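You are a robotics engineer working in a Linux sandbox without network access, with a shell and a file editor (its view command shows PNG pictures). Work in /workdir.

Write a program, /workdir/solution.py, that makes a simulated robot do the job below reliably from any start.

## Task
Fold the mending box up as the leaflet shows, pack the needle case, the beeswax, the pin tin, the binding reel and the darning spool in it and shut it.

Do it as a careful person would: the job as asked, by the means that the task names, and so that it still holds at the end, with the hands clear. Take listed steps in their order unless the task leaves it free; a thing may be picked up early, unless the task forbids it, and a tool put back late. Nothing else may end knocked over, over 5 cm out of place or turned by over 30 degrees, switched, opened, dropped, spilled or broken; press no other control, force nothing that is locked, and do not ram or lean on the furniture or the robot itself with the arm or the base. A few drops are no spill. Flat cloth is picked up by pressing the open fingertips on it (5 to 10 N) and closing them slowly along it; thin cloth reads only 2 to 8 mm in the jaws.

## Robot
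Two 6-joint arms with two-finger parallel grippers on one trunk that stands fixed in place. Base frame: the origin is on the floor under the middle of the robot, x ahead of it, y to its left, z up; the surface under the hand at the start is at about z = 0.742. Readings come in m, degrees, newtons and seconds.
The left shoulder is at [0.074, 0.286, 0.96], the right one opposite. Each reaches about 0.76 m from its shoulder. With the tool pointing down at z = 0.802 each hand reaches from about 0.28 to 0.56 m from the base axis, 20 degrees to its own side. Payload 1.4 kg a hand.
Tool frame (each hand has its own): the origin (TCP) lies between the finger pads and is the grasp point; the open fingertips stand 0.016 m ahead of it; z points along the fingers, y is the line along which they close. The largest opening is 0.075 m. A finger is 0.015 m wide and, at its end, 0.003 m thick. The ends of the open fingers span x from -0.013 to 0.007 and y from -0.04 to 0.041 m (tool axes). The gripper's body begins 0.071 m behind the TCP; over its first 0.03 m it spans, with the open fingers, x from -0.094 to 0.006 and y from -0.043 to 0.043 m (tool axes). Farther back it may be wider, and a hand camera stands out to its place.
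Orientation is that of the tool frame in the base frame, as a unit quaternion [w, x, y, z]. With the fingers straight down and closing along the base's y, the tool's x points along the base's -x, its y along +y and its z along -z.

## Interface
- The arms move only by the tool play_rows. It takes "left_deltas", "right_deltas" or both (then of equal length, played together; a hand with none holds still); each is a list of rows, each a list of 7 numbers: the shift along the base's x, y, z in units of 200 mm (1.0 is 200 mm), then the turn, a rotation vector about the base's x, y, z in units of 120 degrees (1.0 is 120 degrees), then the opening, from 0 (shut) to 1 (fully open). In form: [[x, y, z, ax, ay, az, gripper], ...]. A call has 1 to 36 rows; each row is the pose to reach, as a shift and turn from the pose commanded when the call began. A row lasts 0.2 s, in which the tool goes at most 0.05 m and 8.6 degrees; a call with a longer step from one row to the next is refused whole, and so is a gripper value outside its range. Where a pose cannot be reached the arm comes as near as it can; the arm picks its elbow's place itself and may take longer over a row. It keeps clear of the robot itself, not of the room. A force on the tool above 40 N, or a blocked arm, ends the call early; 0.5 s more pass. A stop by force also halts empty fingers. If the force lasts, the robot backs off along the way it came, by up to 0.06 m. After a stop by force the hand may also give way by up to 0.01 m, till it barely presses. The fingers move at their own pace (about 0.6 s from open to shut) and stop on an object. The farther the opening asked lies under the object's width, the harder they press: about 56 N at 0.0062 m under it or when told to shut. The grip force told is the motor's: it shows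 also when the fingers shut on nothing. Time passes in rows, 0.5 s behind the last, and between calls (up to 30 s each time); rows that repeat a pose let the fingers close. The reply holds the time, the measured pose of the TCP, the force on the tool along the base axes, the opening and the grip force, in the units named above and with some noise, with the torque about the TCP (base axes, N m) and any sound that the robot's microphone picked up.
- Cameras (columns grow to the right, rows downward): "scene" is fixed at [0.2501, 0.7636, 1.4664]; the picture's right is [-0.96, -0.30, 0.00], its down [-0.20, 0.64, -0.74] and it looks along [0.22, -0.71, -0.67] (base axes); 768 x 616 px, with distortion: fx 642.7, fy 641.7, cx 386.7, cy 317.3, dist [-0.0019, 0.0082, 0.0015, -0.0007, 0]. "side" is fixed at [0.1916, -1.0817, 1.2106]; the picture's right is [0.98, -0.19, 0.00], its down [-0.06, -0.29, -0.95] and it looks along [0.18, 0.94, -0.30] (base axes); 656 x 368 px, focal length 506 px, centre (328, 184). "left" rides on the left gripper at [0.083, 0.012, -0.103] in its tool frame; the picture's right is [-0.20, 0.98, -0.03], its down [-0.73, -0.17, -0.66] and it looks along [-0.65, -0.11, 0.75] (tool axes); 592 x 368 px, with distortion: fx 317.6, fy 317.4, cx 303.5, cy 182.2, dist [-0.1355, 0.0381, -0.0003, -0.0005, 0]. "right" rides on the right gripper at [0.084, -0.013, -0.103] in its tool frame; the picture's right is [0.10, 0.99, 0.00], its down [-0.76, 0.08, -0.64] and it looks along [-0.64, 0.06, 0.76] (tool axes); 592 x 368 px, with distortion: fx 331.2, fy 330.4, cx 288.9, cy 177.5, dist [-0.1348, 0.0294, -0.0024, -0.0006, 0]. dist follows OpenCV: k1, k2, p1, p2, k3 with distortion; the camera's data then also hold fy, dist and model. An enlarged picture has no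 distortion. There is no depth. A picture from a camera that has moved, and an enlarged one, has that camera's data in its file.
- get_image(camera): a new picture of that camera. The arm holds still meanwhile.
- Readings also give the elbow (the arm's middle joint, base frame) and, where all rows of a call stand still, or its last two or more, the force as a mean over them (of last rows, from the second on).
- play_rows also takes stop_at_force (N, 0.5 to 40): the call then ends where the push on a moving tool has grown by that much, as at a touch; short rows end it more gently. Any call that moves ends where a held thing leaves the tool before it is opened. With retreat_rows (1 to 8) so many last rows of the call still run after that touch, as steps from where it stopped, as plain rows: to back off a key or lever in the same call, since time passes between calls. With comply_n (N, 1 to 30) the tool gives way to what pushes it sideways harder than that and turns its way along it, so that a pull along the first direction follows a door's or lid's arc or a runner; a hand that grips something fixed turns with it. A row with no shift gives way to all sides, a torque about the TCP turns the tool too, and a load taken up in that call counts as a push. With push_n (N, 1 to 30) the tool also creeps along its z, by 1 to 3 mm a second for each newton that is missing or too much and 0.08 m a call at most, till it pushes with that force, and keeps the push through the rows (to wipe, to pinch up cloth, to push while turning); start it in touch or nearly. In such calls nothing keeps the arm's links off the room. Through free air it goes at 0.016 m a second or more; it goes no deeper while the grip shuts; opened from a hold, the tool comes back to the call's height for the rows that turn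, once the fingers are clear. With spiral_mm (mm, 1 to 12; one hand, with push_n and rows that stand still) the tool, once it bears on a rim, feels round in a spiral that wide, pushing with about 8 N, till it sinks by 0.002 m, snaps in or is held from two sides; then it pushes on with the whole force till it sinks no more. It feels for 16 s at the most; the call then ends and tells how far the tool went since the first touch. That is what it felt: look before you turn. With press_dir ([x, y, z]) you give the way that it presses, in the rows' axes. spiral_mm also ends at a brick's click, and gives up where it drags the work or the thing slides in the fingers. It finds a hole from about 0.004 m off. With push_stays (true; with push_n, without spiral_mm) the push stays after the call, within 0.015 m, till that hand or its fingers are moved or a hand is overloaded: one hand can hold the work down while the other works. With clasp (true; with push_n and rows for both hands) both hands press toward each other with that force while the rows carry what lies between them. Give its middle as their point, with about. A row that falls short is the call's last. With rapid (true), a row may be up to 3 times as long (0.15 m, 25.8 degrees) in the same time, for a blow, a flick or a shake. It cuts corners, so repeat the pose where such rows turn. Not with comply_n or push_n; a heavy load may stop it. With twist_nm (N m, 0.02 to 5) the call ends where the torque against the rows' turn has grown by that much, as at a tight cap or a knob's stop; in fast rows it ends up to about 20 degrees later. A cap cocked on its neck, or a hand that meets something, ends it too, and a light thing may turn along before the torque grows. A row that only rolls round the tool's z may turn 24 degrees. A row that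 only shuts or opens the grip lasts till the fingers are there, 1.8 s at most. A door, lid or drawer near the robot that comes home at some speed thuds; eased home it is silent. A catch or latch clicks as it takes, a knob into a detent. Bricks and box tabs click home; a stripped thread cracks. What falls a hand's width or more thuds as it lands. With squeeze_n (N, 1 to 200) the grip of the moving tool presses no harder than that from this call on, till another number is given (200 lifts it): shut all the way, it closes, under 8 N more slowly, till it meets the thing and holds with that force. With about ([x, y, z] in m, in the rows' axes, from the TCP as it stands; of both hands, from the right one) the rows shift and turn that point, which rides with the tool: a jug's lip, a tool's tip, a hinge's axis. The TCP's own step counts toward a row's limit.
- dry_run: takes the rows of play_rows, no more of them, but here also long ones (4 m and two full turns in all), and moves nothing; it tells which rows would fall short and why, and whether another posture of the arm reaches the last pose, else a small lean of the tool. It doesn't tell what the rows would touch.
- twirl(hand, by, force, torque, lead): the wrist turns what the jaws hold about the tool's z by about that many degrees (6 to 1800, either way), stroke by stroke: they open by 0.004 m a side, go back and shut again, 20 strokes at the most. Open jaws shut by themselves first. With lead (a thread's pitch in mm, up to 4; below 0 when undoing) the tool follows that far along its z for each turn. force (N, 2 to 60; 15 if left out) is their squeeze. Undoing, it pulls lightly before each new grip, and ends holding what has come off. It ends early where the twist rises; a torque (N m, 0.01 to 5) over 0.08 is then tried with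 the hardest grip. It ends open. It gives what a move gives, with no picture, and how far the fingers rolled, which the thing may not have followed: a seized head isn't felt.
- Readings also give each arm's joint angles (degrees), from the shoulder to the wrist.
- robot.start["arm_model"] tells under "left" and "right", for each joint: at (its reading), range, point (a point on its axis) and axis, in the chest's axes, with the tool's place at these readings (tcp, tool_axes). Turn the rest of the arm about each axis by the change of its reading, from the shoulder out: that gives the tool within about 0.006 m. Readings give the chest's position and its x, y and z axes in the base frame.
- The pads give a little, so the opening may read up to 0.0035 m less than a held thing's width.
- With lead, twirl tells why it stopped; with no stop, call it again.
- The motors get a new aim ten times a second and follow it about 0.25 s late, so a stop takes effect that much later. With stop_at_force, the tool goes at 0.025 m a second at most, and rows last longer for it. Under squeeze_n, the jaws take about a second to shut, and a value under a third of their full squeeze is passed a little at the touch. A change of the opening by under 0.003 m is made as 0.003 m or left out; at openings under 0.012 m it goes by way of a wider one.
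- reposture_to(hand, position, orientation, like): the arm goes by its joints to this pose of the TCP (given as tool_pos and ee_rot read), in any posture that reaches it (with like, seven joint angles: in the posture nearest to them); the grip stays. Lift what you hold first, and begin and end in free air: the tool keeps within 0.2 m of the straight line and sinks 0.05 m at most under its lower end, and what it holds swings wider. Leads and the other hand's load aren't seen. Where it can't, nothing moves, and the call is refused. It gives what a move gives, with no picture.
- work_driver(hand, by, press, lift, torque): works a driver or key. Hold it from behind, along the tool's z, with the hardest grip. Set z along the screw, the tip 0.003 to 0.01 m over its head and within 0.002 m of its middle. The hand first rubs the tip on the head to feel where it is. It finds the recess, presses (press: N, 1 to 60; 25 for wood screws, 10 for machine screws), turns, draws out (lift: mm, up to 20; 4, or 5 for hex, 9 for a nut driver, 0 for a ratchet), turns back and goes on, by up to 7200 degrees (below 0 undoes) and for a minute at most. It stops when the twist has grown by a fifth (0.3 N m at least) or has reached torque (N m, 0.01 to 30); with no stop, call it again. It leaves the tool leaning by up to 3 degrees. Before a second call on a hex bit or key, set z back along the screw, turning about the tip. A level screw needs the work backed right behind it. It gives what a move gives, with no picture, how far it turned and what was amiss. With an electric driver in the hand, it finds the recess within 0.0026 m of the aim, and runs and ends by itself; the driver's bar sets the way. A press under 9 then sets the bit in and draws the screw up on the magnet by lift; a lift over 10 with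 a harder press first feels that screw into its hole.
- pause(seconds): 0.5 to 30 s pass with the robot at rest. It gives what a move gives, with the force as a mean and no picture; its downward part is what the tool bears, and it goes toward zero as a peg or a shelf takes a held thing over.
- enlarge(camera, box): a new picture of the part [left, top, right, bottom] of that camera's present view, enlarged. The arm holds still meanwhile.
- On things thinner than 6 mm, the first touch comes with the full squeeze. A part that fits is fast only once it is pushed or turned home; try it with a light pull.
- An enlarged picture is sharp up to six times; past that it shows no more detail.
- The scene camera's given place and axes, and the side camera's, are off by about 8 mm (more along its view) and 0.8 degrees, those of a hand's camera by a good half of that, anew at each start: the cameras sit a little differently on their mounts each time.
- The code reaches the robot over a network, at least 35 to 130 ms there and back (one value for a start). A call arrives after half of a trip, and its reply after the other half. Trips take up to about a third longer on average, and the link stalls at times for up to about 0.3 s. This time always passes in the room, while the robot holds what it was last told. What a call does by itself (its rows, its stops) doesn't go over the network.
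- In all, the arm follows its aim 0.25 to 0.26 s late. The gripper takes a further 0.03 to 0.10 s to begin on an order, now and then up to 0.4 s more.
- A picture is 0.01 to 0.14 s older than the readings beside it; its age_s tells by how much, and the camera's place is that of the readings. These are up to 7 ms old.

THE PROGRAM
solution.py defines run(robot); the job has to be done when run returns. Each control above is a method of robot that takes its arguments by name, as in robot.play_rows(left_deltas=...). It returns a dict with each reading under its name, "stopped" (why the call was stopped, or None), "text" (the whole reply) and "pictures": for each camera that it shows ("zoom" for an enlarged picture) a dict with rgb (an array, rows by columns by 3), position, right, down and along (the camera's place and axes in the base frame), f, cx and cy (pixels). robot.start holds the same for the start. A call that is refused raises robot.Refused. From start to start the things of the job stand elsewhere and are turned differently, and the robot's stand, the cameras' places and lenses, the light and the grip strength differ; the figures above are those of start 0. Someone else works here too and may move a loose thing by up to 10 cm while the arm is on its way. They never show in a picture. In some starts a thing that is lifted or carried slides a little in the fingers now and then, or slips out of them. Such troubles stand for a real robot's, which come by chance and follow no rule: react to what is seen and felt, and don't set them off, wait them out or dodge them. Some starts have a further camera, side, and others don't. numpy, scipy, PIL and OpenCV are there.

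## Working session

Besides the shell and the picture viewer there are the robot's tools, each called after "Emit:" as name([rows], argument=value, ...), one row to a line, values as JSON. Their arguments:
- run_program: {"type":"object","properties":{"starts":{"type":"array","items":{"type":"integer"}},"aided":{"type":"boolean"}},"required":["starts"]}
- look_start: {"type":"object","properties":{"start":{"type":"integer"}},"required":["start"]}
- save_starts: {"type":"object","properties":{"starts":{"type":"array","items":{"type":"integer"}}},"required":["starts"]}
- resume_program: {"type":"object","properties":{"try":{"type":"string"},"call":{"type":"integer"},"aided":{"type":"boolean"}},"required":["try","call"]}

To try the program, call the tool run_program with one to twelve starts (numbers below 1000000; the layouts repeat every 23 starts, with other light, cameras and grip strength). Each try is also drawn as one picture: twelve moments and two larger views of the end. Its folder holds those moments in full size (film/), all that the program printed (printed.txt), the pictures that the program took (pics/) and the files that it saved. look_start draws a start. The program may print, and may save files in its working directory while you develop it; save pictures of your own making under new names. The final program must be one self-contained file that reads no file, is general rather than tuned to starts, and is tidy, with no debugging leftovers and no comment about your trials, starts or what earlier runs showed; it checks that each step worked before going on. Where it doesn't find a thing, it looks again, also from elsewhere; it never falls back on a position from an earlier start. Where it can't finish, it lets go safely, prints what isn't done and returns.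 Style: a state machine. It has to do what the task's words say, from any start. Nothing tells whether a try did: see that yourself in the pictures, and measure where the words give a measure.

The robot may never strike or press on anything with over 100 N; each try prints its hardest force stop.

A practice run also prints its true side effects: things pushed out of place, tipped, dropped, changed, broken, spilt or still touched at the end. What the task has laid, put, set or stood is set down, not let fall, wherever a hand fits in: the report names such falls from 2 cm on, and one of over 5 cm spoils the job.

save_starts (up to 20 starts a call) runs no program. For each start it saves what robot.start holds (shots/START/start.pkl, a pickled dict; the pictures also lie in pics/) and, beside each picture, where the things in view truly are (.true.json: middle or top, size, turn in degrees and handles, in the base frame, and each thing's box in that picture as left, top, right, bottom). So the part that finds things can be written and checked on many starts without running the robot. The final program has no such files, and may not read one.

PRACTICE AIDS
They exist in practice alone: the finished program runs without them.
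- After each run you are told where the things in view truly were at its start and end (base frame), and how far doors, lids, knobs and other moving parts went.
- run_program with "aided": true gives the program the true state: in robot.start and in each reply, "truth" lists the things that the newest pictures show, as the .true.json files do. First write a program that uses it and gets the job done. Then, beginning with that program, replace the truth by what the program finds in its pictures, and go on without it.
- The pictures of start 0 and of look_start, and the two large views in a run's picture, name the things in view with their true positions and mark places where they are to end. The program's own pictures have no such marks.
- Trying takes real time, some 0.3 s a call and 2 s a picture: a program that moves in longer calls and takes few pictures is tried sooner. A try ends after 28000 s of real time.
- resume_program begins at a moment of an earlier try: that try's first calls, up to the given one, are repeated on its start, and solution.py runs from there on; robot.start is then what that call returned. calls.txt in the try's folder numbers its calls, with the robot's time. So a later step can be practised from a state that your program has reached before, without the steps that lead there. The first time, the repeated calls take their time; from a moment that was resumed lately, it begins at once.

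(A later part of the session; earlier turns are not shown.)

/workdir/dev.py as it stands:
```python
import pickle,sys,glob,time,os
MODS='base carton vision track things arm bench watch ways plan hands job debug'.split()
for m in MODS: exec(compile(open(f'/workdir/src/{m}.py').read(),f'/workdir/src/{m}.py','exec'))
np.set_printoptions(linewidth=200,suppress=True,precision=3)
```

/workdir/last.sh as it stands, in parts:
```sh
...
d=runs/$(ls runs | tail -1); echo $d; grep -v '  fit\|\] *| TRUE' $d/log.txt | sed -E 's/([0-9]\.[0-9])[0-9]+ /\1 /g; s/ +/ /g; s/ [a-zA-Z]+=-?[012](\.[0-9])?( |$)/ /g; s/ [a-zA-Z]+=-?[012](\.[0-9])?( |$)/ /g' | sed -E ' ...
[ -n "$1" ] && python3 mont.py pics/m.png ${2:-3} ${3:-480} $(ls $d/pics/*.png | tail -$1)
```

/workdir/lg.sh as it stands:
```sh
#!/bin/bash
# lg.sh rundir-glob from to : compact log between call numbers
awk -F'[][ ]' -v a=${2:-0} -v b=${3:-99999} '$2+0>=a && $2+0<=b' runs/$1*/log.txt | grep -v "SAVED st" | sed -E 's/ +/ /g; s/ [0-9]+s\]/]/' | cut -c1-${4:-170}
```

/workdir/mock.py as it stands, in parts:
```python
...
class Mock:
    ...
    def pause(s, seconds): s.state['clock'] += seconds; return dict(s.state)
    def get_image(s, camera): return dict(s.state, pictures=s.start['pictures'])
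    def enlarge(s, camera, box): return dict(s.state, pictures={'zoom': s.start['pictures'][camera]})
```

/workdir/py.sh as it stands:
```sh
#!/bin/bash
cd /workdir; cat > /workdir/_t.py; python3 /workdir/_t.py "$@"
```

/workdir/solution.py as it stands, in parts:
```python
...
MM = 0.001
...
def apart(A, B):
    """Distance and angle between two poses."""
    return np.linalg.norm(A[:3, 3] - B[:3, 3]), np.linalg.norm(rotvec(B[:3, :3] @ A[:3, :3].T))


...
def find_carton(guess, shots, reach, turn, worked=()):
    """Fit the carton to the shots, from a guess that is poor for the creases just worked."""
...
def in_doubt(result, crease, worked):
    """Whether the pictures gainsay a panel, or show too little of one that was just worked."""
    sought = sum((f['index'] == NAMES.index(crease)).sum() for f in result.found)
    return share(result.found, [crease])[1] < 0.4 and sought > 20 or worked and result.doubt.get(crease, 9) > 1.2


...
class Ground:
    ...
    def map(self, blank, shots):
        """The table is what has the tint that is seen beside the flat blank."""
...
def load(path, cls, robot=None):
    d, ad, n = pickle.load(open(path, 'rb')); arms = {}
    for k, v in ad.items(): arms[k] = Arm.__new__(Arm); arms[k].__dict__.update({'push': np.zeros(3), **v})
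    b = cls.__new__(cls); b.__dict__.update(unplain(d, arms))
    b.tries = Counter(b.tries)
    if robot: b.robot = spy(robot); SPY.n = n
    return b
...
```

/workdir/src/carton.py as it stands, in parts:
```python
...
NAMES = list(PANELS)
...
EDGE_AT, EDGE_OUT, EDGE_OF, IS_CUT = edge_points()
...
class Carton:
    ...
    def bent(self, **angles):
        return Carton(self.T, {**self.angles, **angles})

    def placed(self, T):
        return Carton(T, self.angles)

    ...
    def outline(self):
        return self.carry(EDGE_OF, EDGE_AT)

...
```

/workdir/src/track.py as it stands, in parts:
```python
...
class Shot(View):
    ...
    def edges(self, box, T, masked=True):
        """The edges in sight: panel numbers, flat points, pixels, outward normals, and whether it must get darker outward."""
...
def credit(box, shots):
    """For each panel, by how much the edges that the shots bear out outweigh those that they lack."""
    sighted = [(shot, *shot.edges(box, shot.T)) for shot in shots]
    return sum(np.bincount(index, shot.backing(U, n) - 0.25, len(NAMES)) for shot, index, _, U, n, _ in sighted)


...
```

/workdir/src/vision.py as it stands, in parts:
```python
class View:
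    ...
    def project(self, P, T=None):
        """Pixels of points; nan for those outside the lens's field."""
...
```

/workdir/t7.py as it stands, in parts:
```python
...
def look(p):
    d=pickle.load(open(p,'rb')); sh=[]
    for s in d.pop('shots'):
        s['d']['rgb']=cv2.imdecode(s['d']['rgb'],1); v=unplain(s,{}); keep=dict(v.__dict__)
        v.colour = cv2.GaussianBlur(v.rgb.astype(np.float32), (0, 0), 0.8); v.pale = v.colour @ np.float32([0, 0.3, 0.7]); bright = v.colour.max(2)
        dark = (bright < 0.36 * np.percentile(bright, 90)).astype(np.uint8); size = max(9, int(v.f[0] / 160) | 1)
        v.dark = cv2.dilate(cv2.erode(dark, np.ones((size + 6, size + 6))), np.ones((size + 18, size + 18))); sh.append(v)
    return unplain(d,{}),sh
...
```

```bash
cd /workdir && cat src/track.py; cat t7.py
```

```text
def behind(balls, P, eye):
    """Which points lie behind one of the balls."""
    centre, radius = balls[:, :3] - eye, balls[:, 3] + 3 * MM
    keep = np.linalg.norm(centre, axis=1) > radius + 0.02
    centre, radius = centre[keep], radius[keep]
    far = np.linalg.norm(P - eye, axis=1, keepdims=True)
    t = (P - eye) / far @ centre.T
    return (((centre ** 2).sum(1) - t ** 2 < radius ** 2) & (t > 0) & (t < far + radius)).any(1)


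class Shot(View):
    """A view made ready for finding the carton's edges. `slack` is the doubt in its pose (rad, m), `white` the card's colour."""

    def __init__(self, pic, T=None, balls=np.zeros((0, 4)), slack=(0.1 * DEG, 0.5 * MM), white=None):
        super().__init__(pic)
        self.T = self.T if T is None else T
        self.balls, self.slack, self.white = balls, np.repeat(slack, 3), white
        self.colour = cv2.GaussianBlur(self.rgb.astype(np.float32), (0, 0), 0.8)
        self.pale = self.colour @ np.float32([0, 0.3, 0.7])
        bright = self.colour.max(2)
        dark = (bright < 0.36 * np.percentile(bright, 90)).astype(np.uint8)
        size = max(9, int(self.f[0] / 160) | 1)
        self.dark = cv2.dilate(cv2.erode(dark, np.ones((size + 6, size + 6))), np.ones((size + 18, size + 18)))

    def shows(self, P, T):
        U = self.project(P, T)
        return self.inside(U, 6) & (sample(self.dark, U) == 0) & ~behind(self.balls, P, T[:3, 3])

    def card_colour(self, blank):
        P = apply(blank.T, np.mgrid[-80:81:10, -150:281:10, 1:2].reshape(3, -1).T * MM)
        return np.percentile(sample(self.colour, self.project(P[self.shows(P, self.T)])), 60, axis=0)

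    def edges(self, box, T, masked=True):
        """The edges in sight: panel numbers, flat points, pixels, outward normals, and whether it must get darker outward."""
        eye, R = T[:3, 3], box.stack[EDGE_OF, :3, :3]
        toward = np.einsum('nij,ni->nj', R, eye - box.outline())
        toward /= np.linalg.norm(toward, axis=1, keepdims=True)
        facing = np.sign(((eye - box.stack[:, :3, 3]) * box.stack[:, :3, 2]).sum(1))
        slant = (toward * EDGE_OUT).sum(1, keepdims=True)
        rim = (EDGE_OUT * toward[:, 2:] - UP * slant) / np.hypot(slant, toward[:, 2:])
        flat = EDGE_AT + facing[EDGE_OF, None] * np.where(IS_CUT[:, None], UP, rim) * THICK / 2
        P, out = box.carry(EDGE_OF, flat), np.einsum('nij,nj->ni', R, EDGE_OUT)
        U = self.project(P, T)
        t = self.project(P + np.cross(R[:, :, 2], out) * MM, T) - U
        length = np.linalg.norm(t, axis=1)
        n = t[:, ::-1] * (1, -1) / (length[:, None] + 1e-9)
        n *= np.sign((n * (self.project(P + out * MM, T) - U)).sum(1))[:, None]
        darker = IS_CUT & ((slant[:, 0] > 0.25) | (P[:, 2] < box.T[2, 3] + 5 * MM))
        ok = (IS_CUT | (facing != facing[PARENT])[EDGE_OF]) & (length > 0.25 * MM * self.f[0] / np.linalg.norm(P - eye, axis=1))
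        if masked:
            ok &= self.shows(P, T)
        ok[ok] = ~box.hides(eye, P[ok], EDGE_OF[ok])
        return EDGE_OF[ok], flat[ok], U[ok], n[ok], darker[ok]

    def contrast(self, U, n, darker, offsets):
        """The step in colour across an edge, at each offset along its normal, and the brightness there."""
        steps = np.r_[offsets[0] - 0.5, offsets, offsets[-1] + 0.5]
        C = sample(self.colour, U[:, None] + n[:, None] * steps[None, :, None])
        D = C[:, :-2] - C[:, 2:]
        D = np.where(darker[:, None], D @ vec(0, 0.3, 0.7), np.abs(D).max(2))
        D[(C[:, :-2].min(2) == 0) | (C[:, 2:].min(2) == 0)] = 0
        return D, C[:, 1:-1].mean(2) + 20

    def match(self, box, T, radius):
        """For each edge point in sight the nearest strong edge of the picture."""
        index, flat, U, n, darker = self.edges(box, T)
        s = np.arange(-radius, radius + 0.1, 0.5)
        D, level = self.contrast(U, n, darker, s)
        i, j = np.arange(len(U)), np.clip((np.sqrt(np.maximum(D, 0)) * (1 - 0.5 * (s / radius) ** 2)).argmax(1), 1, len(s) - 2)
        for _ in range(3):
            j = np.clip(j + np.stack([D[i, j - 1], D[i, j] + 1e-6, D[i, j + 1]]).argmax(0) - 1, 1, len(s) - 2)
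        a, b, c = D[i, j - 1], D[i, j], D[i, j + 1]
        offset = s[j] + 0.5 * np.clip(0.5 * (a - c) / np.minimum(a - 2 * b + c, -1e-6), -1, 1)
        return dict(index=index, flat=flat, pixel=U + n * offset[:, None], normal=n, strong=b > 0.025 * level[i, j])

    def misses(self, box, T, found):
        return np.nan_to_num(((self.project(box.carry(found['index'], found['flat']), T) - found['pixel']) * found['normal']).sum(1), nan=9)

    @cached_property
    def grain(self):
        """For each pixel, how plainly an edge runs near it, as a vector at twice the angle of the edge's normal."""
        L = cv2.GaussianBlur(np.log(self.colour + 12), (0, 0), 1.6)
        L = np.dstack([L[..., 2] - L[..., 0], 0.6 * L[..., 1]])
        g = (cv2.Sobel(L, -1, 1, 0) + 1j * cv2.Sobel(L, -1, 0, 1)) / 8
        V = (g ** 2).sum(2) / ((np.abs(g) ** 2).sum(2) + 0.015 ** 2) * (1 - self.dark)
        return cv2.GaussianBlur(np.dstack([V.real, V.imag]).astype(np.float32), (0, 0), 2)

    def backing(self, U, n):
        """From -1 to 1, how well the picture bears out edges with these pixels and normals."""
        return (sample(self.grain, U) * np.stack([n[:, 0] ** 2 - n[:, 1] ** 2, 2 * n[:, 0] * n[:, 1]], 1)).sum(-1)

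    def swing_onto(self, box, span):
        """The turn of the camera, within `span` degrees, that best lays the flat blank on the picture."""
        b = cv2.GaussianBlur(np.log(self.pale + 12), (0, 0), 3)
        G = np.dstack([cv2.Sobel(b, -1, 1, 0), cv2.Sobel(b, -1, 0, 1)]) / 8
        G = (G / (np.linalg.norm(G, axis=2, keepdims=True) + 0.02) * (1 - self.dark[..., None])).astype(np.float32)
        index, flat, _, n, _ = self.edges(box, self.T)
        P, n = box.carry(index, flat)[::2], n[::2]
        steps = np.arange(-span, span + 0.1, 4.5 / self.f[0] / DEG)
        turns = np.array(list(itertools.product(steps, steps, np.linspace(-span, span, 9))))
        R = Rot.from_rotvec(turns * DEG).as_matrix()
        score = -(sample(G, self.project(apply(inv(self.T), P) @ R, np.eye(4))) * n).sum((1, 2))
        return self.T @ pose(R[score.argmax()])


Fit = namedtuple('Fit', 'box poses found doubt')


def fit(box, shots, place=(0, 0, 0, 0, 0, 0), creases=None, radii=(8, 5, 3, 2)):
    """Fit the carton to its edges in the shots.

    `place` is the doubt in its pose (turns, then shifts, in its own axes) and `creases` that in each free angle.
    Gives the carton, the cameras' poses, for each shot the edges that were looked for, marked 'good' where met,
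    and the doubt that is left in each crease (degrees) and in the floor's place (mm).
    """
    creases = creases or {}
    spread = np.r_[place, list(creases.values()), np.concatenate([shot.slack for shot in shots])]
    own = 6 + len(creases)

    def carton(x):
        x = x * spread
        return Carton(box.T @ pose(rot(x[:3]), x[3:6]), {**box.angles, **{c: box[c] + d for c, d in zip(creases, x[6:own])}})

    def cameras(x):
        return [shot.T @ pose(rot(c[:3]), c[3:]) for shot, c in zip(shots, (x * spread)[own:].reshape(-1, 6))]

    def misses(model, poses):
        return np.concatenate([shot.misses(model, T, f) for shot, T, f in zip(shots, poses, found)])

    x, free = np.zeros(len(spread)), np.where(spread > 0)[0]
    for radius in radii:
        model, poses = carton(x), cameras(x)
        found = [shot.match(model, T, radius) for shot, T in zip(shots, poses)]
        strong = np.concatenate([f['strong'] for f in found])
        r = misses(model, poses)
        nudged = [(k, x + 1e-3 * np.eye(len(x))[k]) for k in free]
        J = np.array([(misses(carton(y), poses) if k < own else misses(model, cameras(y))) - r for k, y in nudged]).T / 1e-3
        step = np.zeros(len(free))
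        for scale in (radius, radius / 2, radius / 4, radius / 4):
            w = strong / (1 + ((r + J @ step) / scale) ** 2) / max(1.0, radius / 3) ** 2
            known = J.T @ (J * w[:, None]) + np.eye(len(free))
            step = -np.linalg.solve(known, J.T @ (w * r) + x[free])
        x[free] += step
    model, poses = carton(x), cameras(x)
    for shot, T, f in zip(shots, poses, found):
        f['good'] = f['strong'] & (np.abs(shot.misses(model, T, f)) < 1.2)
    doubt = np.zeros(len(x))
    doubt[free] = np.sqrt(np.diag(np.linalg.inv(known))) * spread[free]
    return Fit(model, poses, found, dict(zip(creases, doubt[6:]), floor=np.linalg.norm(doubt[2:5] * (0.1, 1, 1)) / MM))


def share(found, panels=NAMES):
    """How many of these panels' edge points were met, and what part of all they are."""
    good = np.concatenate([f['good'][np.isin(f['index'], [NAMES.index(name) for name in panels])] for f in found])
    return good.sum(), good.sum() / max(len(good), 1)


def search_blank(shot, height, cell=3 * MM):
    """The flat blank's pose on a level plane, searched for over the whole table."""
    Y, X = np.meshgrid(np.arange(-0.6, 0.9, cell), np.arange(-0.1, 1.1, cell))
    U = shot.project(np.stack([X, Y, np.full_like(X, height)], -1))
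    b = cv2.GaussianBlur(np.log(sample(shot.pale, U) + 12), (0, 0), 1.5)
    G = np.dstack([cv2.Sobel(b, -1, 0, 1), cv2.Sobel(b, -1, 1, 0)]) / 8
    G = G / (np.linalg.norm(G, axis=2, keepdims=True) + 0.015) * (shot.inside(U, 8) & (sample(shot.dark, U) == 0))[..., None]
    spectrum, best = np.fft.rfft2(G, axes=(0, 1)), (-np.inf, None)
    for yaw in np.arange(-180, 180, 2) * DEG:
        R, pattern = rot(UP * yaw), np.zeros(G.shape)
        ij = np.round(EDGE_AT[IS_CUT] @ R.T / cell).astype(int)
        pattern[ij[:, 0], ij[:, 1]] = -(EDGE_OUT[IS_CUT] @ R.T)[:, :2]
        score = np.fft.irfft2((spectrum * np.conj(np.fft.rfft2(pattern, axes=(0, 1)))).sum(2), X.shape)
        k = np.unravel_index(score.argmax(), X.shape)
        if score[k] > best[0]:
            best = score[k], Carton(pose(R, (X[k], Y[k], height)))
    return best[1]


def search_place(box, shots, reach, turn):
    """The carton slid by up to `reach` and turned by up to `turn` degrees, to where the shots bear it out best."""
    steps = np.arange(-reach, reach + MM, 4 * MM)
    shifts = np.array([(x, y, 0) for x in steps for y in steps if math.hypot(x, y) < reach + MM])
    best = (-np.inf, None)
    for yaw in np.arange(-turn, turn + 1, 2) * DEG:
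        turned, score = box.placed(box.T @ pose(rot(UP * yaw))), -np.linalg.norm(shifts, axis=1) * 10 - abs(yaw)
        for shot in shots:
            index, flat, _, n, _ = (part[::3] for part in shot.edges(turned, shot.T, masked=False))
            score += shot.backing(shot.project(turned.carry(index, flat) + shifts[:, None]), n).sum(1)
        if score.max() > best[0]:
            best = score.max(), turned.placed(shifted(turned.T, shifts[score.argmax()]))
    return best[1]


def credit(box, shots):
    """For each panel, by how much the edges that the shots bear out outweigh those that they lack."""
    sighted = [(shot, *shot.edges(box, shot.T)) for shot in shots]
    return sum(np.bincount(index, shot.backing(U, n) - 0.25, len(NAMES)) for shot, index, _, U, n, _ in sighted)


def search_angles(box, shots, *creases):
    """The carton with one or two creases at the angles that the shots bear out best."""
    def worth(trial):
        return credit(trial, shots).sum() - min(sum(abs(trial[crease] - box[crease]) for crease in creases) / 8, 4)

    low, high = (-25, 135) if len(creases) == 1 else (-5, 100)
    grids = [[angle for angle in box[crease] + np.arange(-144, 145, 4 if crease == creases[-1] else 8) if low < angle < high] for crease in creases]
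    trials = [box.bent(**dict(zip(creases, angles))) for angles in itertools.product(*grids)]
    best = max([trial for trial in trials if trial.outline()[:, 2].min() > box.T[2, 3] - 4 * MM] + [box], key=worth)
    return best if credit(best, shots)[np.abs(best.stack - box.stack).max((1, 2)) > 0].sum() > 3 else box


def find_carton(guess, shots, reach, turn, worked=()):
    """Fit the carton to the shots, from a guess that is poor for the creases just worked."""
    def refined(box):
        creases = {name: 8 if name in worked else 3 for name in box.loose}
        return fit(box.bent(**LOCKED) if box.locked else box, shots, (0, 0, 0.03, 0.004, 0.004, 0), creases, (7, 4, 3, 2))

    box = search_place(guess, shots, reach, turn)
    for creases in [worked[:2]] * (len(worked) > 1) + [[crease] for crease in worked]:
        if creases[0] in box.loose:
            box = search_angles(box, shots, *creases)
    result = refined(box)
    box = result.box
    for crease in NAMES[1:]:
        if crease in box.loose and share(result.found, [crease])[1] < 0.5:
            box = search_angles(box, shots, crease)
    return result if box.angles == result.box.angles else refined(box)


def in_doubt(result, crease, worked):
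    """Whether the pictures gainsay a panel, or show too little of one that was just worked."""
    sought = sum((f['index'] == NAMES.index(crease)).sum() for f in result.found)
    return share(result.found, [crease])[1] < 0.4 and sought > 20 or worked and result.doubt.get(crease, 9) > 1.2
from dev import *
def look(p):
    d=pickle.load(open(p,'rb')); sh=[]
    for s in d.pop('shots'):
        s['d']['rgb']=cv2.imdecode(s['d']['rgb'],1); v=unplain(s,{}); keep=dict(v.__dict__)
        v.colour = cv2.GaussianBlur(v.rgb.astype(np.float32), (0, 0), 0.8); v.pale = v.colour @ np.float32([0, 0.3, 0.7]); bright = v.colour.max(2)
        dark = (bright < 0.36 * np.percentile(bright, 90)).astype(np.uint8); size = max(9, int(v.f[0] / 160) | 1)
        v.dark = cv2.dilate(cv2.erode(dark, np.ones((size + 6, size + 6))), np.ones((size + 18, size + 18))); sh.append(v)
    return unplain(d,{}),sh
if __name__=='__main__':
  for p in sys.argv[1:]:
    d,sh=look(p); t=time.time(); g=d['guess'].bent(); r=find_carton(g,sh,.032,12,d['worked']); tr=d['true']
    print(p[-8:-4],len(sh),'%.0fs'%(time.time()-t),'%d %.2f'%share(r.found),'%.1fmm'%(apart(tr.T,r.box.T)[0]/MM),{k:round(r.box[k]) for k in ('back','lid','flap','wingL','wingR')},[k for k in r.box.loose if in_doubt(r,k,k in d['worked'])])
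```

```bash
cd /workdir && for d in runs/056*; do grep -h "survey\|glance\|lowered" $d/log.txt | sed -E 's/(top|inner)[+-][0-9]+//g; s/ [0-9]+s\]/]/; s/\([^)]*\)//; s/ +/ /g' | grep -E "[a-zA-Z][+-](1[0-9]|[2-9][0-9])|ERR ([4-9]|[1-9][0-9])" | sed "s/^/${d: -3} /"; done | cut -c1-120; ./lg.sh 056_start224 505 576 150 | grep -v "\. raise"
```

```text
217 [816] glance 593 0.87 ERR 0.7mm 0.8 front+10
217 [842] glance 666 0.85 ERR 0.5mm 0.8 front+10
217 [857] glance 769 0.84 ERR 0.7mm 0.8 front+10
217 [989] lowered 281 0.76 ERR 3.3mm 0.7 flap-24
217 [1034] survey back=87 lid=91 441 0.78 wingL ERR 4.6mm 0.4 
217 [1036] survey back=87 lid=94 577 0.78 ERR 4.6mm 0.4 
218 [564] survey front=77 inner=95 830 0.77 earL earR top inner ERR 1.1mm 0.6 earL+8 front-12 earR-4
218 [567] survey front=77 inner=95 953 0.78 earL earR top inner ERR 1.2mm 0.6 front-12 
218 [986] survey back=86 lid=96 477 0.80 ERR 0.9mm 0.2 wingL-11
219 [351] survey rearR=3 869 0.84 rearR ERR 0.2mm 0.7 rearR-86
219 [353] survey rearR=-8 1091 0.84 rearR ERR 0.5mm 0.7 rearR-97
219 [355] survey rearR=0 1231 0.84 rearR ERR 0.4mm 0.7 rearR-88
219 [357] survey rearR=2 1367 0.84 rearR ERR 0.5mm 0.7 rearR-87
219 [364] glance 752 0.85 ERR 0.3mm 0.7 rearR-87
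219 [393] survey earL=88 890 0.84 rearR ERR 0.7mm 0.7 rearR-97
219 [1103] survey back=90 lid=93 425 0.76 ERR 5.9mm 0.1 
221 [901] lowered 250 0.90 ERR 0.9mm 0.3 lid+34
221 [949] survey back=87 lid=94 438 0.78 ERR 6.5mm 0.7 flap+37
222 [706] survey wingL=49 701 0.80 ERR 0.4mm 0.3 wingL-40
222 [727] glance 776 0.86 ERR 0.9mm 0.0 wingL-40
222 [745] survey wingR=44 817 0.82 ERR 0.9mm 0.0 wingL-39
222 [749] glance 777 0.86 ERR 1.2mm 0.0 wingL-39
224 [571] survey front=77 inner=88 530 0.82 earR inner ERR 1.0mm 0.3 earR-4 front-13
224 [573] survey front=77 inner=90 706 0.83 earR inner ERR 0.9mm 0.3 front-13
224 [575] survey front=89 inner=98 786 0.81 ERR 0.9mm 0.3 rearR+23
224 [593] survey 573 0.88 ERR 0.8mm 0.1 rearR+23
224 [597] glance 650 0.88 ERR 1.0mm 0.1 rearR+23
224 [613] survey back=-0 515 0.86 ERR 0.5mm 0.1 rearR+17
224 [615] survey back=-1 513 0.85 ERR 0.8mm 0.1 rearR+17
224 [617] survey back=-1 517 0.86 ERR 0.8mm 0.1 rearR+17
224 [619] survey back=-1 517 0.86 ERR 0.8mm 0.1 rearR+17
224 [621] survey back=-1 513 0.85 ERR 0.8mm 0.1 rearR+17
225 [531] survey front=76 inner=96 757 0.82 earL earR inner ERR 1.8mm 0.1 front-14 earL+10
227 [404] survey rearR=58 819 0.78 rearR inner ERR 0.3mm 0.3 rearR+56
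227 [407] survey rearR=61 990 0.79 rearR inner ERR 0.5mm 0.2 rearR+59
227 [410] survey rearR=53 1097 0.78 rearR inner ERR 0.4mm 0.2 rearR+51
227 [412] survey rearR=52 1231 0.79 rearR inner ERR 0.2mm 0.3 rearR+50 
[506] == rolling left x=0 skew=20 flip=1 tilt=30 0.33
[510] glance 421 0.89 ERR 0.8mm 0.0 
[527] . roll err [-0.9 1.21 1.77] F 5.0 w 46.6 earL=100/91 earR=97/88 front=91/91 inner=12/13 top=17/15
[529] . roll err [-0.61 0.37 2.38] F 5.0 w 46.6 earL=101/91 earR=98/88 front=91/91 inner=13/13 top=30/30
[531] . roll err [-0.8 0.17 2.22] F 5.3 w 46.8 earL=101/91 earR=98/88 front=91/91 inner=13/13 top=46/45
[533] . roll err [-0.84 -2.69 1.07] F 5.7 w 46.9 earL=101/91 earR=98/88 front=91/91 inner=12/13 top=61/60
[535] . roll err [-0.74 -3.27 0.89] F 6.1 w 46.9 earL=100/91 earR=100/88 front=91/91 inner=13/13 top=76/75
[538] . roll err [ 0.22 -4.06 0.46] F 7.3 w 43.3 earL=98/91 earR=98/88 front=91/91 inner=15/13 sideR=91/85 top=92/90
[540] . roll err [ 0.29 -4.03 0.18] F 7.8 w 40.5 earR=93/88 front=90/90 inner=24/25 sideR=92/85 top=99/92
[542] . roll err [ 1.27 1.59 -0.2 ] F 6.8 w 36.7 earR=93/88 front=90/90 inner=29/38 sideR=92/85 top=98/92
[544] . roll err [0.71 3.53 0.25] F 5.9 w 32.1 front=90/90 inner=38/50 sideR=92/85 top=99/92
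[546] . roll err [ 0.52 3.85 -0.25] F 4.8 w 25.6 front=90/90 inner=51/62 sideR=92/85 top=98/92
[548] . roll err [1. 3.47 1.1 ] F 3.6 w 21.9 front=90/90 inner=57/74 sideR=91/85 top=98/92
[550] . press err [0.4 0.28 1.5 ] F 0.0 w 9.3 front=90/90 inner=110/90 top=70/90
[555] . lock err [ 5.01 -16.32 2.43] F 13.6 w 15.4 front=90/90 inner=102/90 rearR=43/91 top=78/90
[558] . lock err [ 5.03 -15.88 -3.08] F 16.4 w 15.3 front=90/90 inner=100/90 rearR=42/91 top=80/90
[559] REPLY ['heard: click, click']
[561] . lock err [ 5.63 -15.42 -4.7 ] F 19.8 w 15.3 front=90/90 inner=100/90 rearR=42/91 top=80/90
[571] survey (0.390 0.292 159) front=77 inner=88 530 0.82 earR inner ERR 1.0mm 0.3 earR-4 inner-11 front-13
[573] survey (0.390 0.292 159) front=77 inner=90 706 0.83 earR inner ERR 0.9mm 0.3 top+8 inner-9 front-13
[575] survey (0.390 0.292 159) front=89 inner=98 786 0.81 ERR 0.9mm 0.3 rearR+23
[575] SAVED raise_back
[575] place [ 0.34 0.28 -171.12] 0.21 5.71 0.02
[575] == carrying left panel=sideL along=-40 twist=0 skew=0 flip=1 1.0
```

```bash
cd /workdir && cat src/carton.py | sed -n 60,143p; cat > t8.py <<'EOF'
from t7 import *
def draw(sh,boxes,out,panel=None,size=420):
    ims=[]
    for s in sh:
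        P=boxes[0].outline(); P=P[EDGE_OF==NAMES.index(panel)] if panel else P
        U=np.nan_to_num(s.project(P)); c=U.mean(0); h=max(np.ptp(U,axis=0).max()*(1.3 if panel else .6),40)
        k=size/2/h; A=np.array([[k,0,size/2-k*c[0]],[0,k,size/2-k*c[1]]])
        im=cv2.warpAffine(s.rgb,A,(size,size),flags=cv2.INTER_CUBIC)
        for b,col in zip(boxes,[(0,255,0),(255,0,0),(0,0,255)]):
            for u in s.edges(b,s.T)[2]: cv2.circle(im,tuple(int(v) for v in A@np.r_[u,1]),1,col,-1)
        ims.append(im)
    cv2.imwrite(out,np.hstack(ims)[...,::-1])
def profile(box,sh,c,angs):
    for a in angs: print(a,'%.0f'%credit(box.bent(**{c:a}),sh).sum(),end=' | ')
    print()
EOF
./py.sh <<'EOF'
from t8 import *
for i,(p,c) in enumerate([('219/look_0355','rearR'),('227/look_0410','rearR'),('222/look_0706','wingL')]):
    d,sh=look('runs/056_start%s.pkl'%p); print(p,d['worked'],'guess',d['guess'][c],'got',d['got'][c],'true',d['true'][c], d['got']['sideR'],d['true']['sideR'])
    profile(d['got'],sh,c,range(-8,110,8))
    draw(sh[:4],[d['true'].placed(d['got'].T),d['got']],'/tmp/d%d.png'%i,c,330)
EOF
python3 - <<'EOF'
import cv2,numpy as np
I=[cv2.imread('/tmp/d%d.png'%i) for i in range(3)]; w=max(i.shape[1] for i in I)
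cv2.imwrite('/tmp/m.png',np.vstack([np.pad(i,((0,0),(0,w-i.shape[1]),(0,0))) for i in I]))
EOF
```

```text
    found = np.array(found)
    return found[:, :3], found[:, 3:6], found[:, 6].astype(int), found[:, 7] > 0


EDGE_AT, EDGE_OUT, EDGE_OF, IS_CUT = edge_points()


def within(polygon, P):
    a, b = polygon, np.roll(polygon, -1, 0)
    x, y = P[:, :1], P[:, 1:2]
    spans = (a[:, 1] > y) != (b[:, 1] > y)
    return (spans & (x < a[:, 0] + (y - a[:, 1]) * (b[:, 0] - a[:, 0]) / (b[:, 1] - a[:, 1] + 1e-12))).sum(1) % 2 == 1


class Carton:
    """The pose of the floor's middle, and each crease's angle in degrees."""

    def __init__(self, T, angles=None):
        self.T = T
        self.angles = dict.fromkeys(NAMES[1:], 0.0)
        self.angles.update(angles or {})
        frames = {'floor': T}
        for name in NAMES[1:]:
            p = PANELS[name]
            frames[name] = frames[p['parent']] @ turn_about(p['hinge'], p['axis'], self.angles[name] * DEG)
        self.frame = frames
        self.stack = np.array(list(frames.values()))
        self.locked = bool(self['front'] > 78)  # without its tabs in the floor, the front wall springs open
        self.loose = [name for name in NAMES[1:] if not (self.locked and name in LOCKED)]

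    def __getitem__(self, name):
        return self.angles[name]

    def bent(self, **angles):
        return Carton(self.T, {**self.angles, **angles})

    def placed(self, T):
        return Carton(T, self.angles)

    def at(self, x, y, z=0.0, panel='floor'):
        return apply(self.frame[panel], vec(x, y, z) * MM)

    def along(self, x, y, z=0.0, panel='floor'):
        return self.frame[panel][:3, :3] @ vec(x, y, z)

    def carry(self, index, flat):
        """Where flat points on the numbered panels are."""
        F = self.stack[index]
        return np.einsum('nij,nj->ni', F[:, :3, :3], flat) + F[:, :3, 3]

    def outline(self):
        return self.carry(EDGE_OF, EDGE_AT)

    def hides(self, eye, P, own):
        """Which points lie behind another panel than their own."""
        hidden = np.zeros(len(P), bool)
        for i, panel in enumerate(PANELS.values()):
            back = inv(self.stack[i])
            e, Q = apply(back, eye), apply(back, P)
            face = np.sign(e[2]) * THICK / 2
            k = np.where(((Q[:, 2] - face) * np.sign(e[2]) < -0.6 * MM) & (own != i))[0]
            if len(k):
                for level in (face, np.clip(Q[k, 2], -THICK / 2, THICK / 2)):
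                    hidden[k] |= within(panel['outline'], Q[k] + (e - Q[k]) * ((level - Q[k, 2]) / (e[2] - Q[k, 2]))[:, None])
        return hidden


def box_distance(P, low, high):
    return np.linalg.norm(np.maximum(np.maximum(np.subtract(low, P), P - high), 0), axis=-1)


def ball_gap(A, B):
    """The least room between each set of balls in A and the one set B."""
    return ((cdist(A.reshape(-1, 4)[:, :3], B[:, :3]) - B[:, 3]).min(1).reshape(A.shape[:-1]) - A[..., 3]).min(-1)


def panel_gaps(frames, balls):
    """The room between each ball and each panel, as [..., ball, panel]."""
    gaps = []
    for i, panel in enumerate(PANELS.values()):
        F = frames[..., i, :3, :]
        local = (balls[..., :3] - F[..., None, :, 3]) @ F[..., :3]
        gaps.append(box_distance(local, [*panel['outline'].min(0), -THICK / 2], [*panel['outline'].max(0), THICK / 2]) - balls[..., 3])
    return np.stack(gaps, -1)
219/look_0355 ('rearR',) guess 63.08328563381116 got 0.34118667020348514 true 88.7 80.20213559007856 80.5
-8 692 | 0 692 | 8 651 | 16 642 | 24 639 | 32 638 | 40 638 | 48 643 | 56 650 | 64 655 | 72 657 | 80 669 | 88 687 | 96 677 | 104 663 | 
227/look_0410 ('rearR',) guess 60.16199987029528 got 52.921981528206025 true 1.7 85.34183444364291 85.3
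-8 544 | 0 571 | 8 560 | 16 544 | 24 533 | 32 520 | 40 506 | 48 497 | 56 490 | 64 487 | 72 489 | 80 491 | 88 494 | 96 489 | 104 483 | 
222/look_0706 ('wingL',) guess 94.78787878787878 got 48.72428367567494 true 89.1 88.6 88.88743940957804
-8 345 | 0 345 | 8 349 | 16 364 | 24 382 | 32 395 | 40 376 | 48 390 | 56 408 | 64 370 | 72 369 | 80 377 | 88 386 | 96 389 | 104 370 | 
```

View /tmp/m.png

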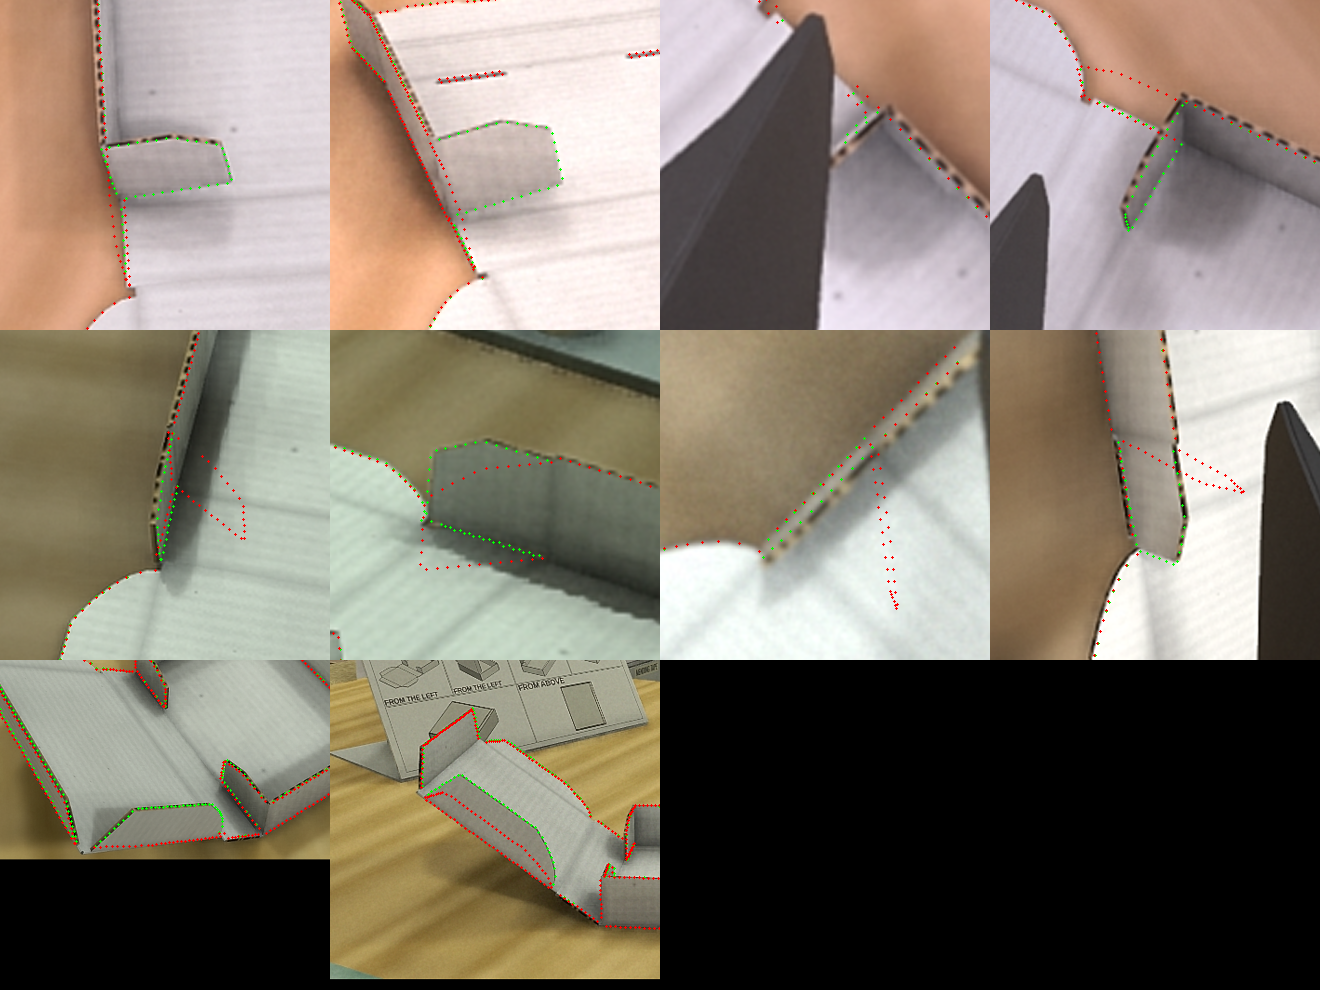

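```bash
cd /workdir && sed -n 1,59p src/carton.py; cat > t9.py <<'EOF'
from t7 import *
from multiprocessing import Pool
def one(p):
    d=pickle.load(open(p,'rb'))
    if isinstance(d['worked'],str) or not d['true'] or (not d['worked'] and hash(p)%3): return None
    d,sh=look(p); t=time.time(); r=find_carton(d['guess'].bent(),sh,.032,12,d['worked']); tr=d['true']
    bad={k:round(r.box[k]-tr[k]) for k in d['known'] if abs(r.box[k]-tr[k])>9 and k not in('top','inner')}
    e=apart(tr.T,r.box.T)[0]/MM
    return p[5:8]+p[14:17]+'/'+p[-8:-4],len(sh),list(d['worked']),bad,round(e,1),[k for k in r.box.loose if in_doubt(r,k,k in d['worked'])],time.time()-t
if __name__=='__main__':
    R=[r for r in Pool(2).map(one,sorted(sum((glob.glob(a) for a in sys.argv[1:]),[])),4) if r]
    for r in R:
        if r[3] or r[4]>7: print(*r[:6])
    print(len(R),'looks; doubted',sum(bool(r[5]) for r in R),'wrong',sum(bool(r[3]) for r in R),'unflagged',sum(bool(set(r[3])-set(r[5])) for r in R),'time %.1f'%np.mean([r[6] for r in R]))
EOF
cp solution.py /tmp/sol_old.py; cat dev.py
```

```text
# ---------------------------------------------------------------------------------------------
# The carton: rigid panels on creases. Flat coordinates in mm: x to the right, y toward the lid.
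# ---------------------------------------------------------------------------------------------

THICK = 3 * MM
HALF_W, HALF_D, WALL = 91.5, 76.55, 43.3
PANELS = {}


def add_panel(name, parent, hinge, away, outline, creases):
    """`creases` numbers the sides of the outline that are folds rather than cuts."""
    PANELS[name] = dict(parent=parent, hinge=vec(*hinge, 0) * MM, axis=np.cross(vec(*away, 0), UP),
                        outline=np.array(outline, float) * MM, creases=creases)


def add_pair(name, parent, hinge, away, outline, creases):
    for side, m in (('L', vec(-1, 1)), ('R', vec(1, 1))):
        add_panel(name + side, parent if parent in PANELS else parent + side, hinge * m, away * m, outline * m, creases)


def mirrored(*half):
    return list(half) + [(-x, y) for x, y in reversed(half)]


add_panel('floor', None, (0, 0), (0, 1), mirrored((91.5, -76.55), (91.5, 76.55)), (0, 1, 2, 3))
add_pair('side', 'floor', (91.5, 0), (1, 0), [(91.5, -73.2), (134.9, -73.2), (134.9, 73.2), (91.5, 73.2)], (0, 2, 3))
add_pair('ear', 'side', (114, -73.2), (0, -1), [(94.8, -73.2), (94.8, -130), (123, -130), (133, -109.8), (133, -73.2)], (4,))
add_pair('rear', 'side', (114, 73.2), (0, 1), [(133, 73.2), (133, 103.5), (123, 124), (95, 124), (95, 73.2)], (4,))
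add_panel('front', 'floor', (0, -76.55), (0, -1), mirrored((93.1, -119.8), (93.1, -76.55)), (1, 3))
add_panel('top', 'front', (0, -119.8), (0, -1), mirrored((89.3, -126.5), (89.3, -119.8)), (1, 3))
add_panel('inner', 'top', (0, -126.5), (0, -1),
          mirrored((32.7, -168.4), (35.2, -171.4), (65.6, -171.4), (68.1, -168.4), (85.8, -168.4), (89.3, -126.5)), (5,))
add_panel('back', 'floor', (0, 76.55), (0, 1), mirrored((91.9, 76.55), (91.9, 119.7)), (1, 3))
add_panel('lid', 'back', (0, 119.7), (0, 1), mirrored((88.4, 119.7), (88.4, 263.2)), (0, 1, 2, 3))
add_pair('wing', 'lid', (87, 191), (1, 0), [(88.4, 126.3), (95.3, 128.3), (101.1, 132.3), (108.2, 140), (115.4, 150.9),
                                            (122.3, 164.9), (122.3, 243), (88.4, 256.2)], (7,))
add_panel('flap', 'lid', (0, 263.2), (0, 1), mirrored((82.8, 263.2), (70.6, 298.4)), (3,))
SLOT = np.array([(32.2, -72.9), (32.2, -68.4), (68.6, -68.4), (68.6, -72.9)]) * MM
NAMES = list(PANELS)
SIDES, EARS, WINGS = ('sideL', 'sideR'), ('rearL', 'rearR', 'earL', 'earR'), ('wingL', 'wingR')
LOCKED = dict(top=81.5, inner=97.5, sideL=88.6, sideR=88.6, earL=89.5, earR=89.5, rearL=88.5, rearR=88.5)
PARENT = np.array([NAMES.index(panel['parent'] or 'floor') for panel in PANELS.values()])


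def edge_points(spacing=4 * MM):
    """Points along the cut edges and the hinges, their outward normals, their panel's number, and which are on a cut."""
    found = []
    loops = [(i, p['outline'], p['creases'], 1) for i, p in enumerate(PANELS.values())]
    for index, outline, creases, outward in loops + [(0, SLOT * (m, 1), (), -1) for m in (1, -1)]:
        sense = outward * np.sign(cv2.contourArea(outline.astype(np.float32), True))
        for k, (a, b) in enumerate(zip(outline, np.roll(outline, -1, 0))):
            length = np.linalg.norm(b - a)
            t = (b - a) / length
            out = sense * vec(t[1], -t[0], 0)
            hinge = index > 0 and out @ np.cross(PANELS[NAMES[index]]['axis'], UP) > 0.99
            if (hinge or k not in creases) and length > 6 * MM:
                found += [[*(a + s * t), 0, *out, index, k not in creases] for s in np.linspace(2.5 * MM, length - 2.5 * MM, int(length / spacing))]
import pickle,sys,glob,time,os
MODS='base carton vision track things arm bench watch ways plan hands job debug'.split()
for m in MODS: exec(compile(open(f'/workdir/src/{m}.py').read(),f'/workdir/src/{m}.py','exec'))
np.set_printoptions(linewidth=200,suppress=True,precision=3)
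```

```bash
cd /workdir && ls runs/056_start224/pics | grep -v json | awk -F_ '$1+0>=545 && $1+0<=562' | xargs; ls runs/056_start224/pics | wc -l;  ls runs/056_start224/pics | tail -3; grep -h "\. lock" runs/056_*/log.txt | sed -E 's/ +/ /g' | cut -c1-60 | awk 'NR%2'
```

```text
548_zoom.png 549_zoom.png 550_left.png 557_scene.png 560_scene.png
470
662_zoom.png
663_scene.json
663_scene.png
[622 1035s] . lock err [ 0.8 -6.48 0.42] F 13.6 w 15.8 front
[573 999s] . lock err [ 4.45 -9.27 3.29] F 13.6 w 16.2 front
[552 938s] . lock err [-1.51 -9.72 -8.08] F 16.4 w 15.5 fron
[549 926s] . lock err [ 7.66 -3.61 5.47] F 13.6 w 16.2 front
[547 890s] . lock err [-1. -8.2 -0.42] F 13.6 w 15.5 front=9
[583 917s] . lock err [ -0.58 -12.66 2.74] F 13.6 w 15.7 fro
[558 887s] . lock err [ 5.03 -15.88 -3.08] F 16.4 w 15.3 fro
[521 835s] . lock err [ 0.98 -4.3 2.96] F 13.6 w 16.3 front=
[582 900s] . lock err [ 2.62 -4.32 -2.91] F 16.4 w 16.3 fron
```

```bash
cd /workdir && python3 - <<'EOF'
import re,glob
calls=[l.split() for l in open('runs/056_start224/calls.txt')]
pc=[int(c[0]) for c in calls if c[-1] in('get_image','enlarge')]
P=sorted(glob.glob('runs/056_start224/pics/*.png')); print(len(pc),len(P))
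P=P[-len(pc):]
import cv2,numpy as np
sel=[p for c,p in zip(pc,P) if c in(527,550,555,561,604,606)]; print(sel)
I=[cv2.imread(p) for p in sel]; print(I[0].shape)
I=[cv2.resize(i,None,fx=.7,fy=.7) for i in I]
cv2.imwrite('/tmp/m.png',np.vstack([np.hstack(I[:3]),np.hstack(I[3:6])]))
EOF
cat > pic.py <<'EOF'
"""pic.py run scale calls... : montage of the pictures taken at these calls"""
import sys,glob,cv2,numpy as np
d=glob.glob('runs/%s*'%sys.argv[1])[0]; k=float(sys.argv[2]); want=list(map(int,sys.argv[3:]))
pc=[int(c[0]) for c in map(str.split,open(d+'/calls.txt')) if c[-1] in('get_image','enlarge')]
P=sorted(glob.glob(d+'/pics/*.png'),key=lambda p:int(p.split('/')[-1].split('_')[0])); n=min(len(P),len(pc)); P,pc=P[-n:],pc[-n:]
I=[]
for w in want:
    j=int(np.argmin(np.abs(np.array(pc)-w))); im=cv2.imread(P[j]); s=k*700/im.shape[1]; im=cv2.resize(im,(int(k*700),int(im.shape[0]*s)))
    cv2.putText(im,str(pc[j]),(4,16),0,.5,(0,255,255)); I.append(im)
h=max(i.shape[0] for i in I); I=[np.pad(i,((0,h-i.shape[0]),(0,0),(0,0))) for i in I]; c=min(len(I),max(1,int(2.2/k))); I+=[0*I[0]]*(-len(I)%c)
cv2.imwrite('/tmp/m.png',np.vstack([np.hstack(I[i:i+c]) for i in range(0,len(I),c)]))
EOF
```

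```text
231 235
['runs/056_start224/pics/567_scene.png', 'runs/056_start224/pics/590_scene.png', 'runs/056_start224/pics/595_scene.png', 'runs/056_start224/pics/601_scene.png', 'runs/056_start224/pics/645_scene.png', 'runs/056_start224/pics/647_scene.png']
(616, 768, 3)
```

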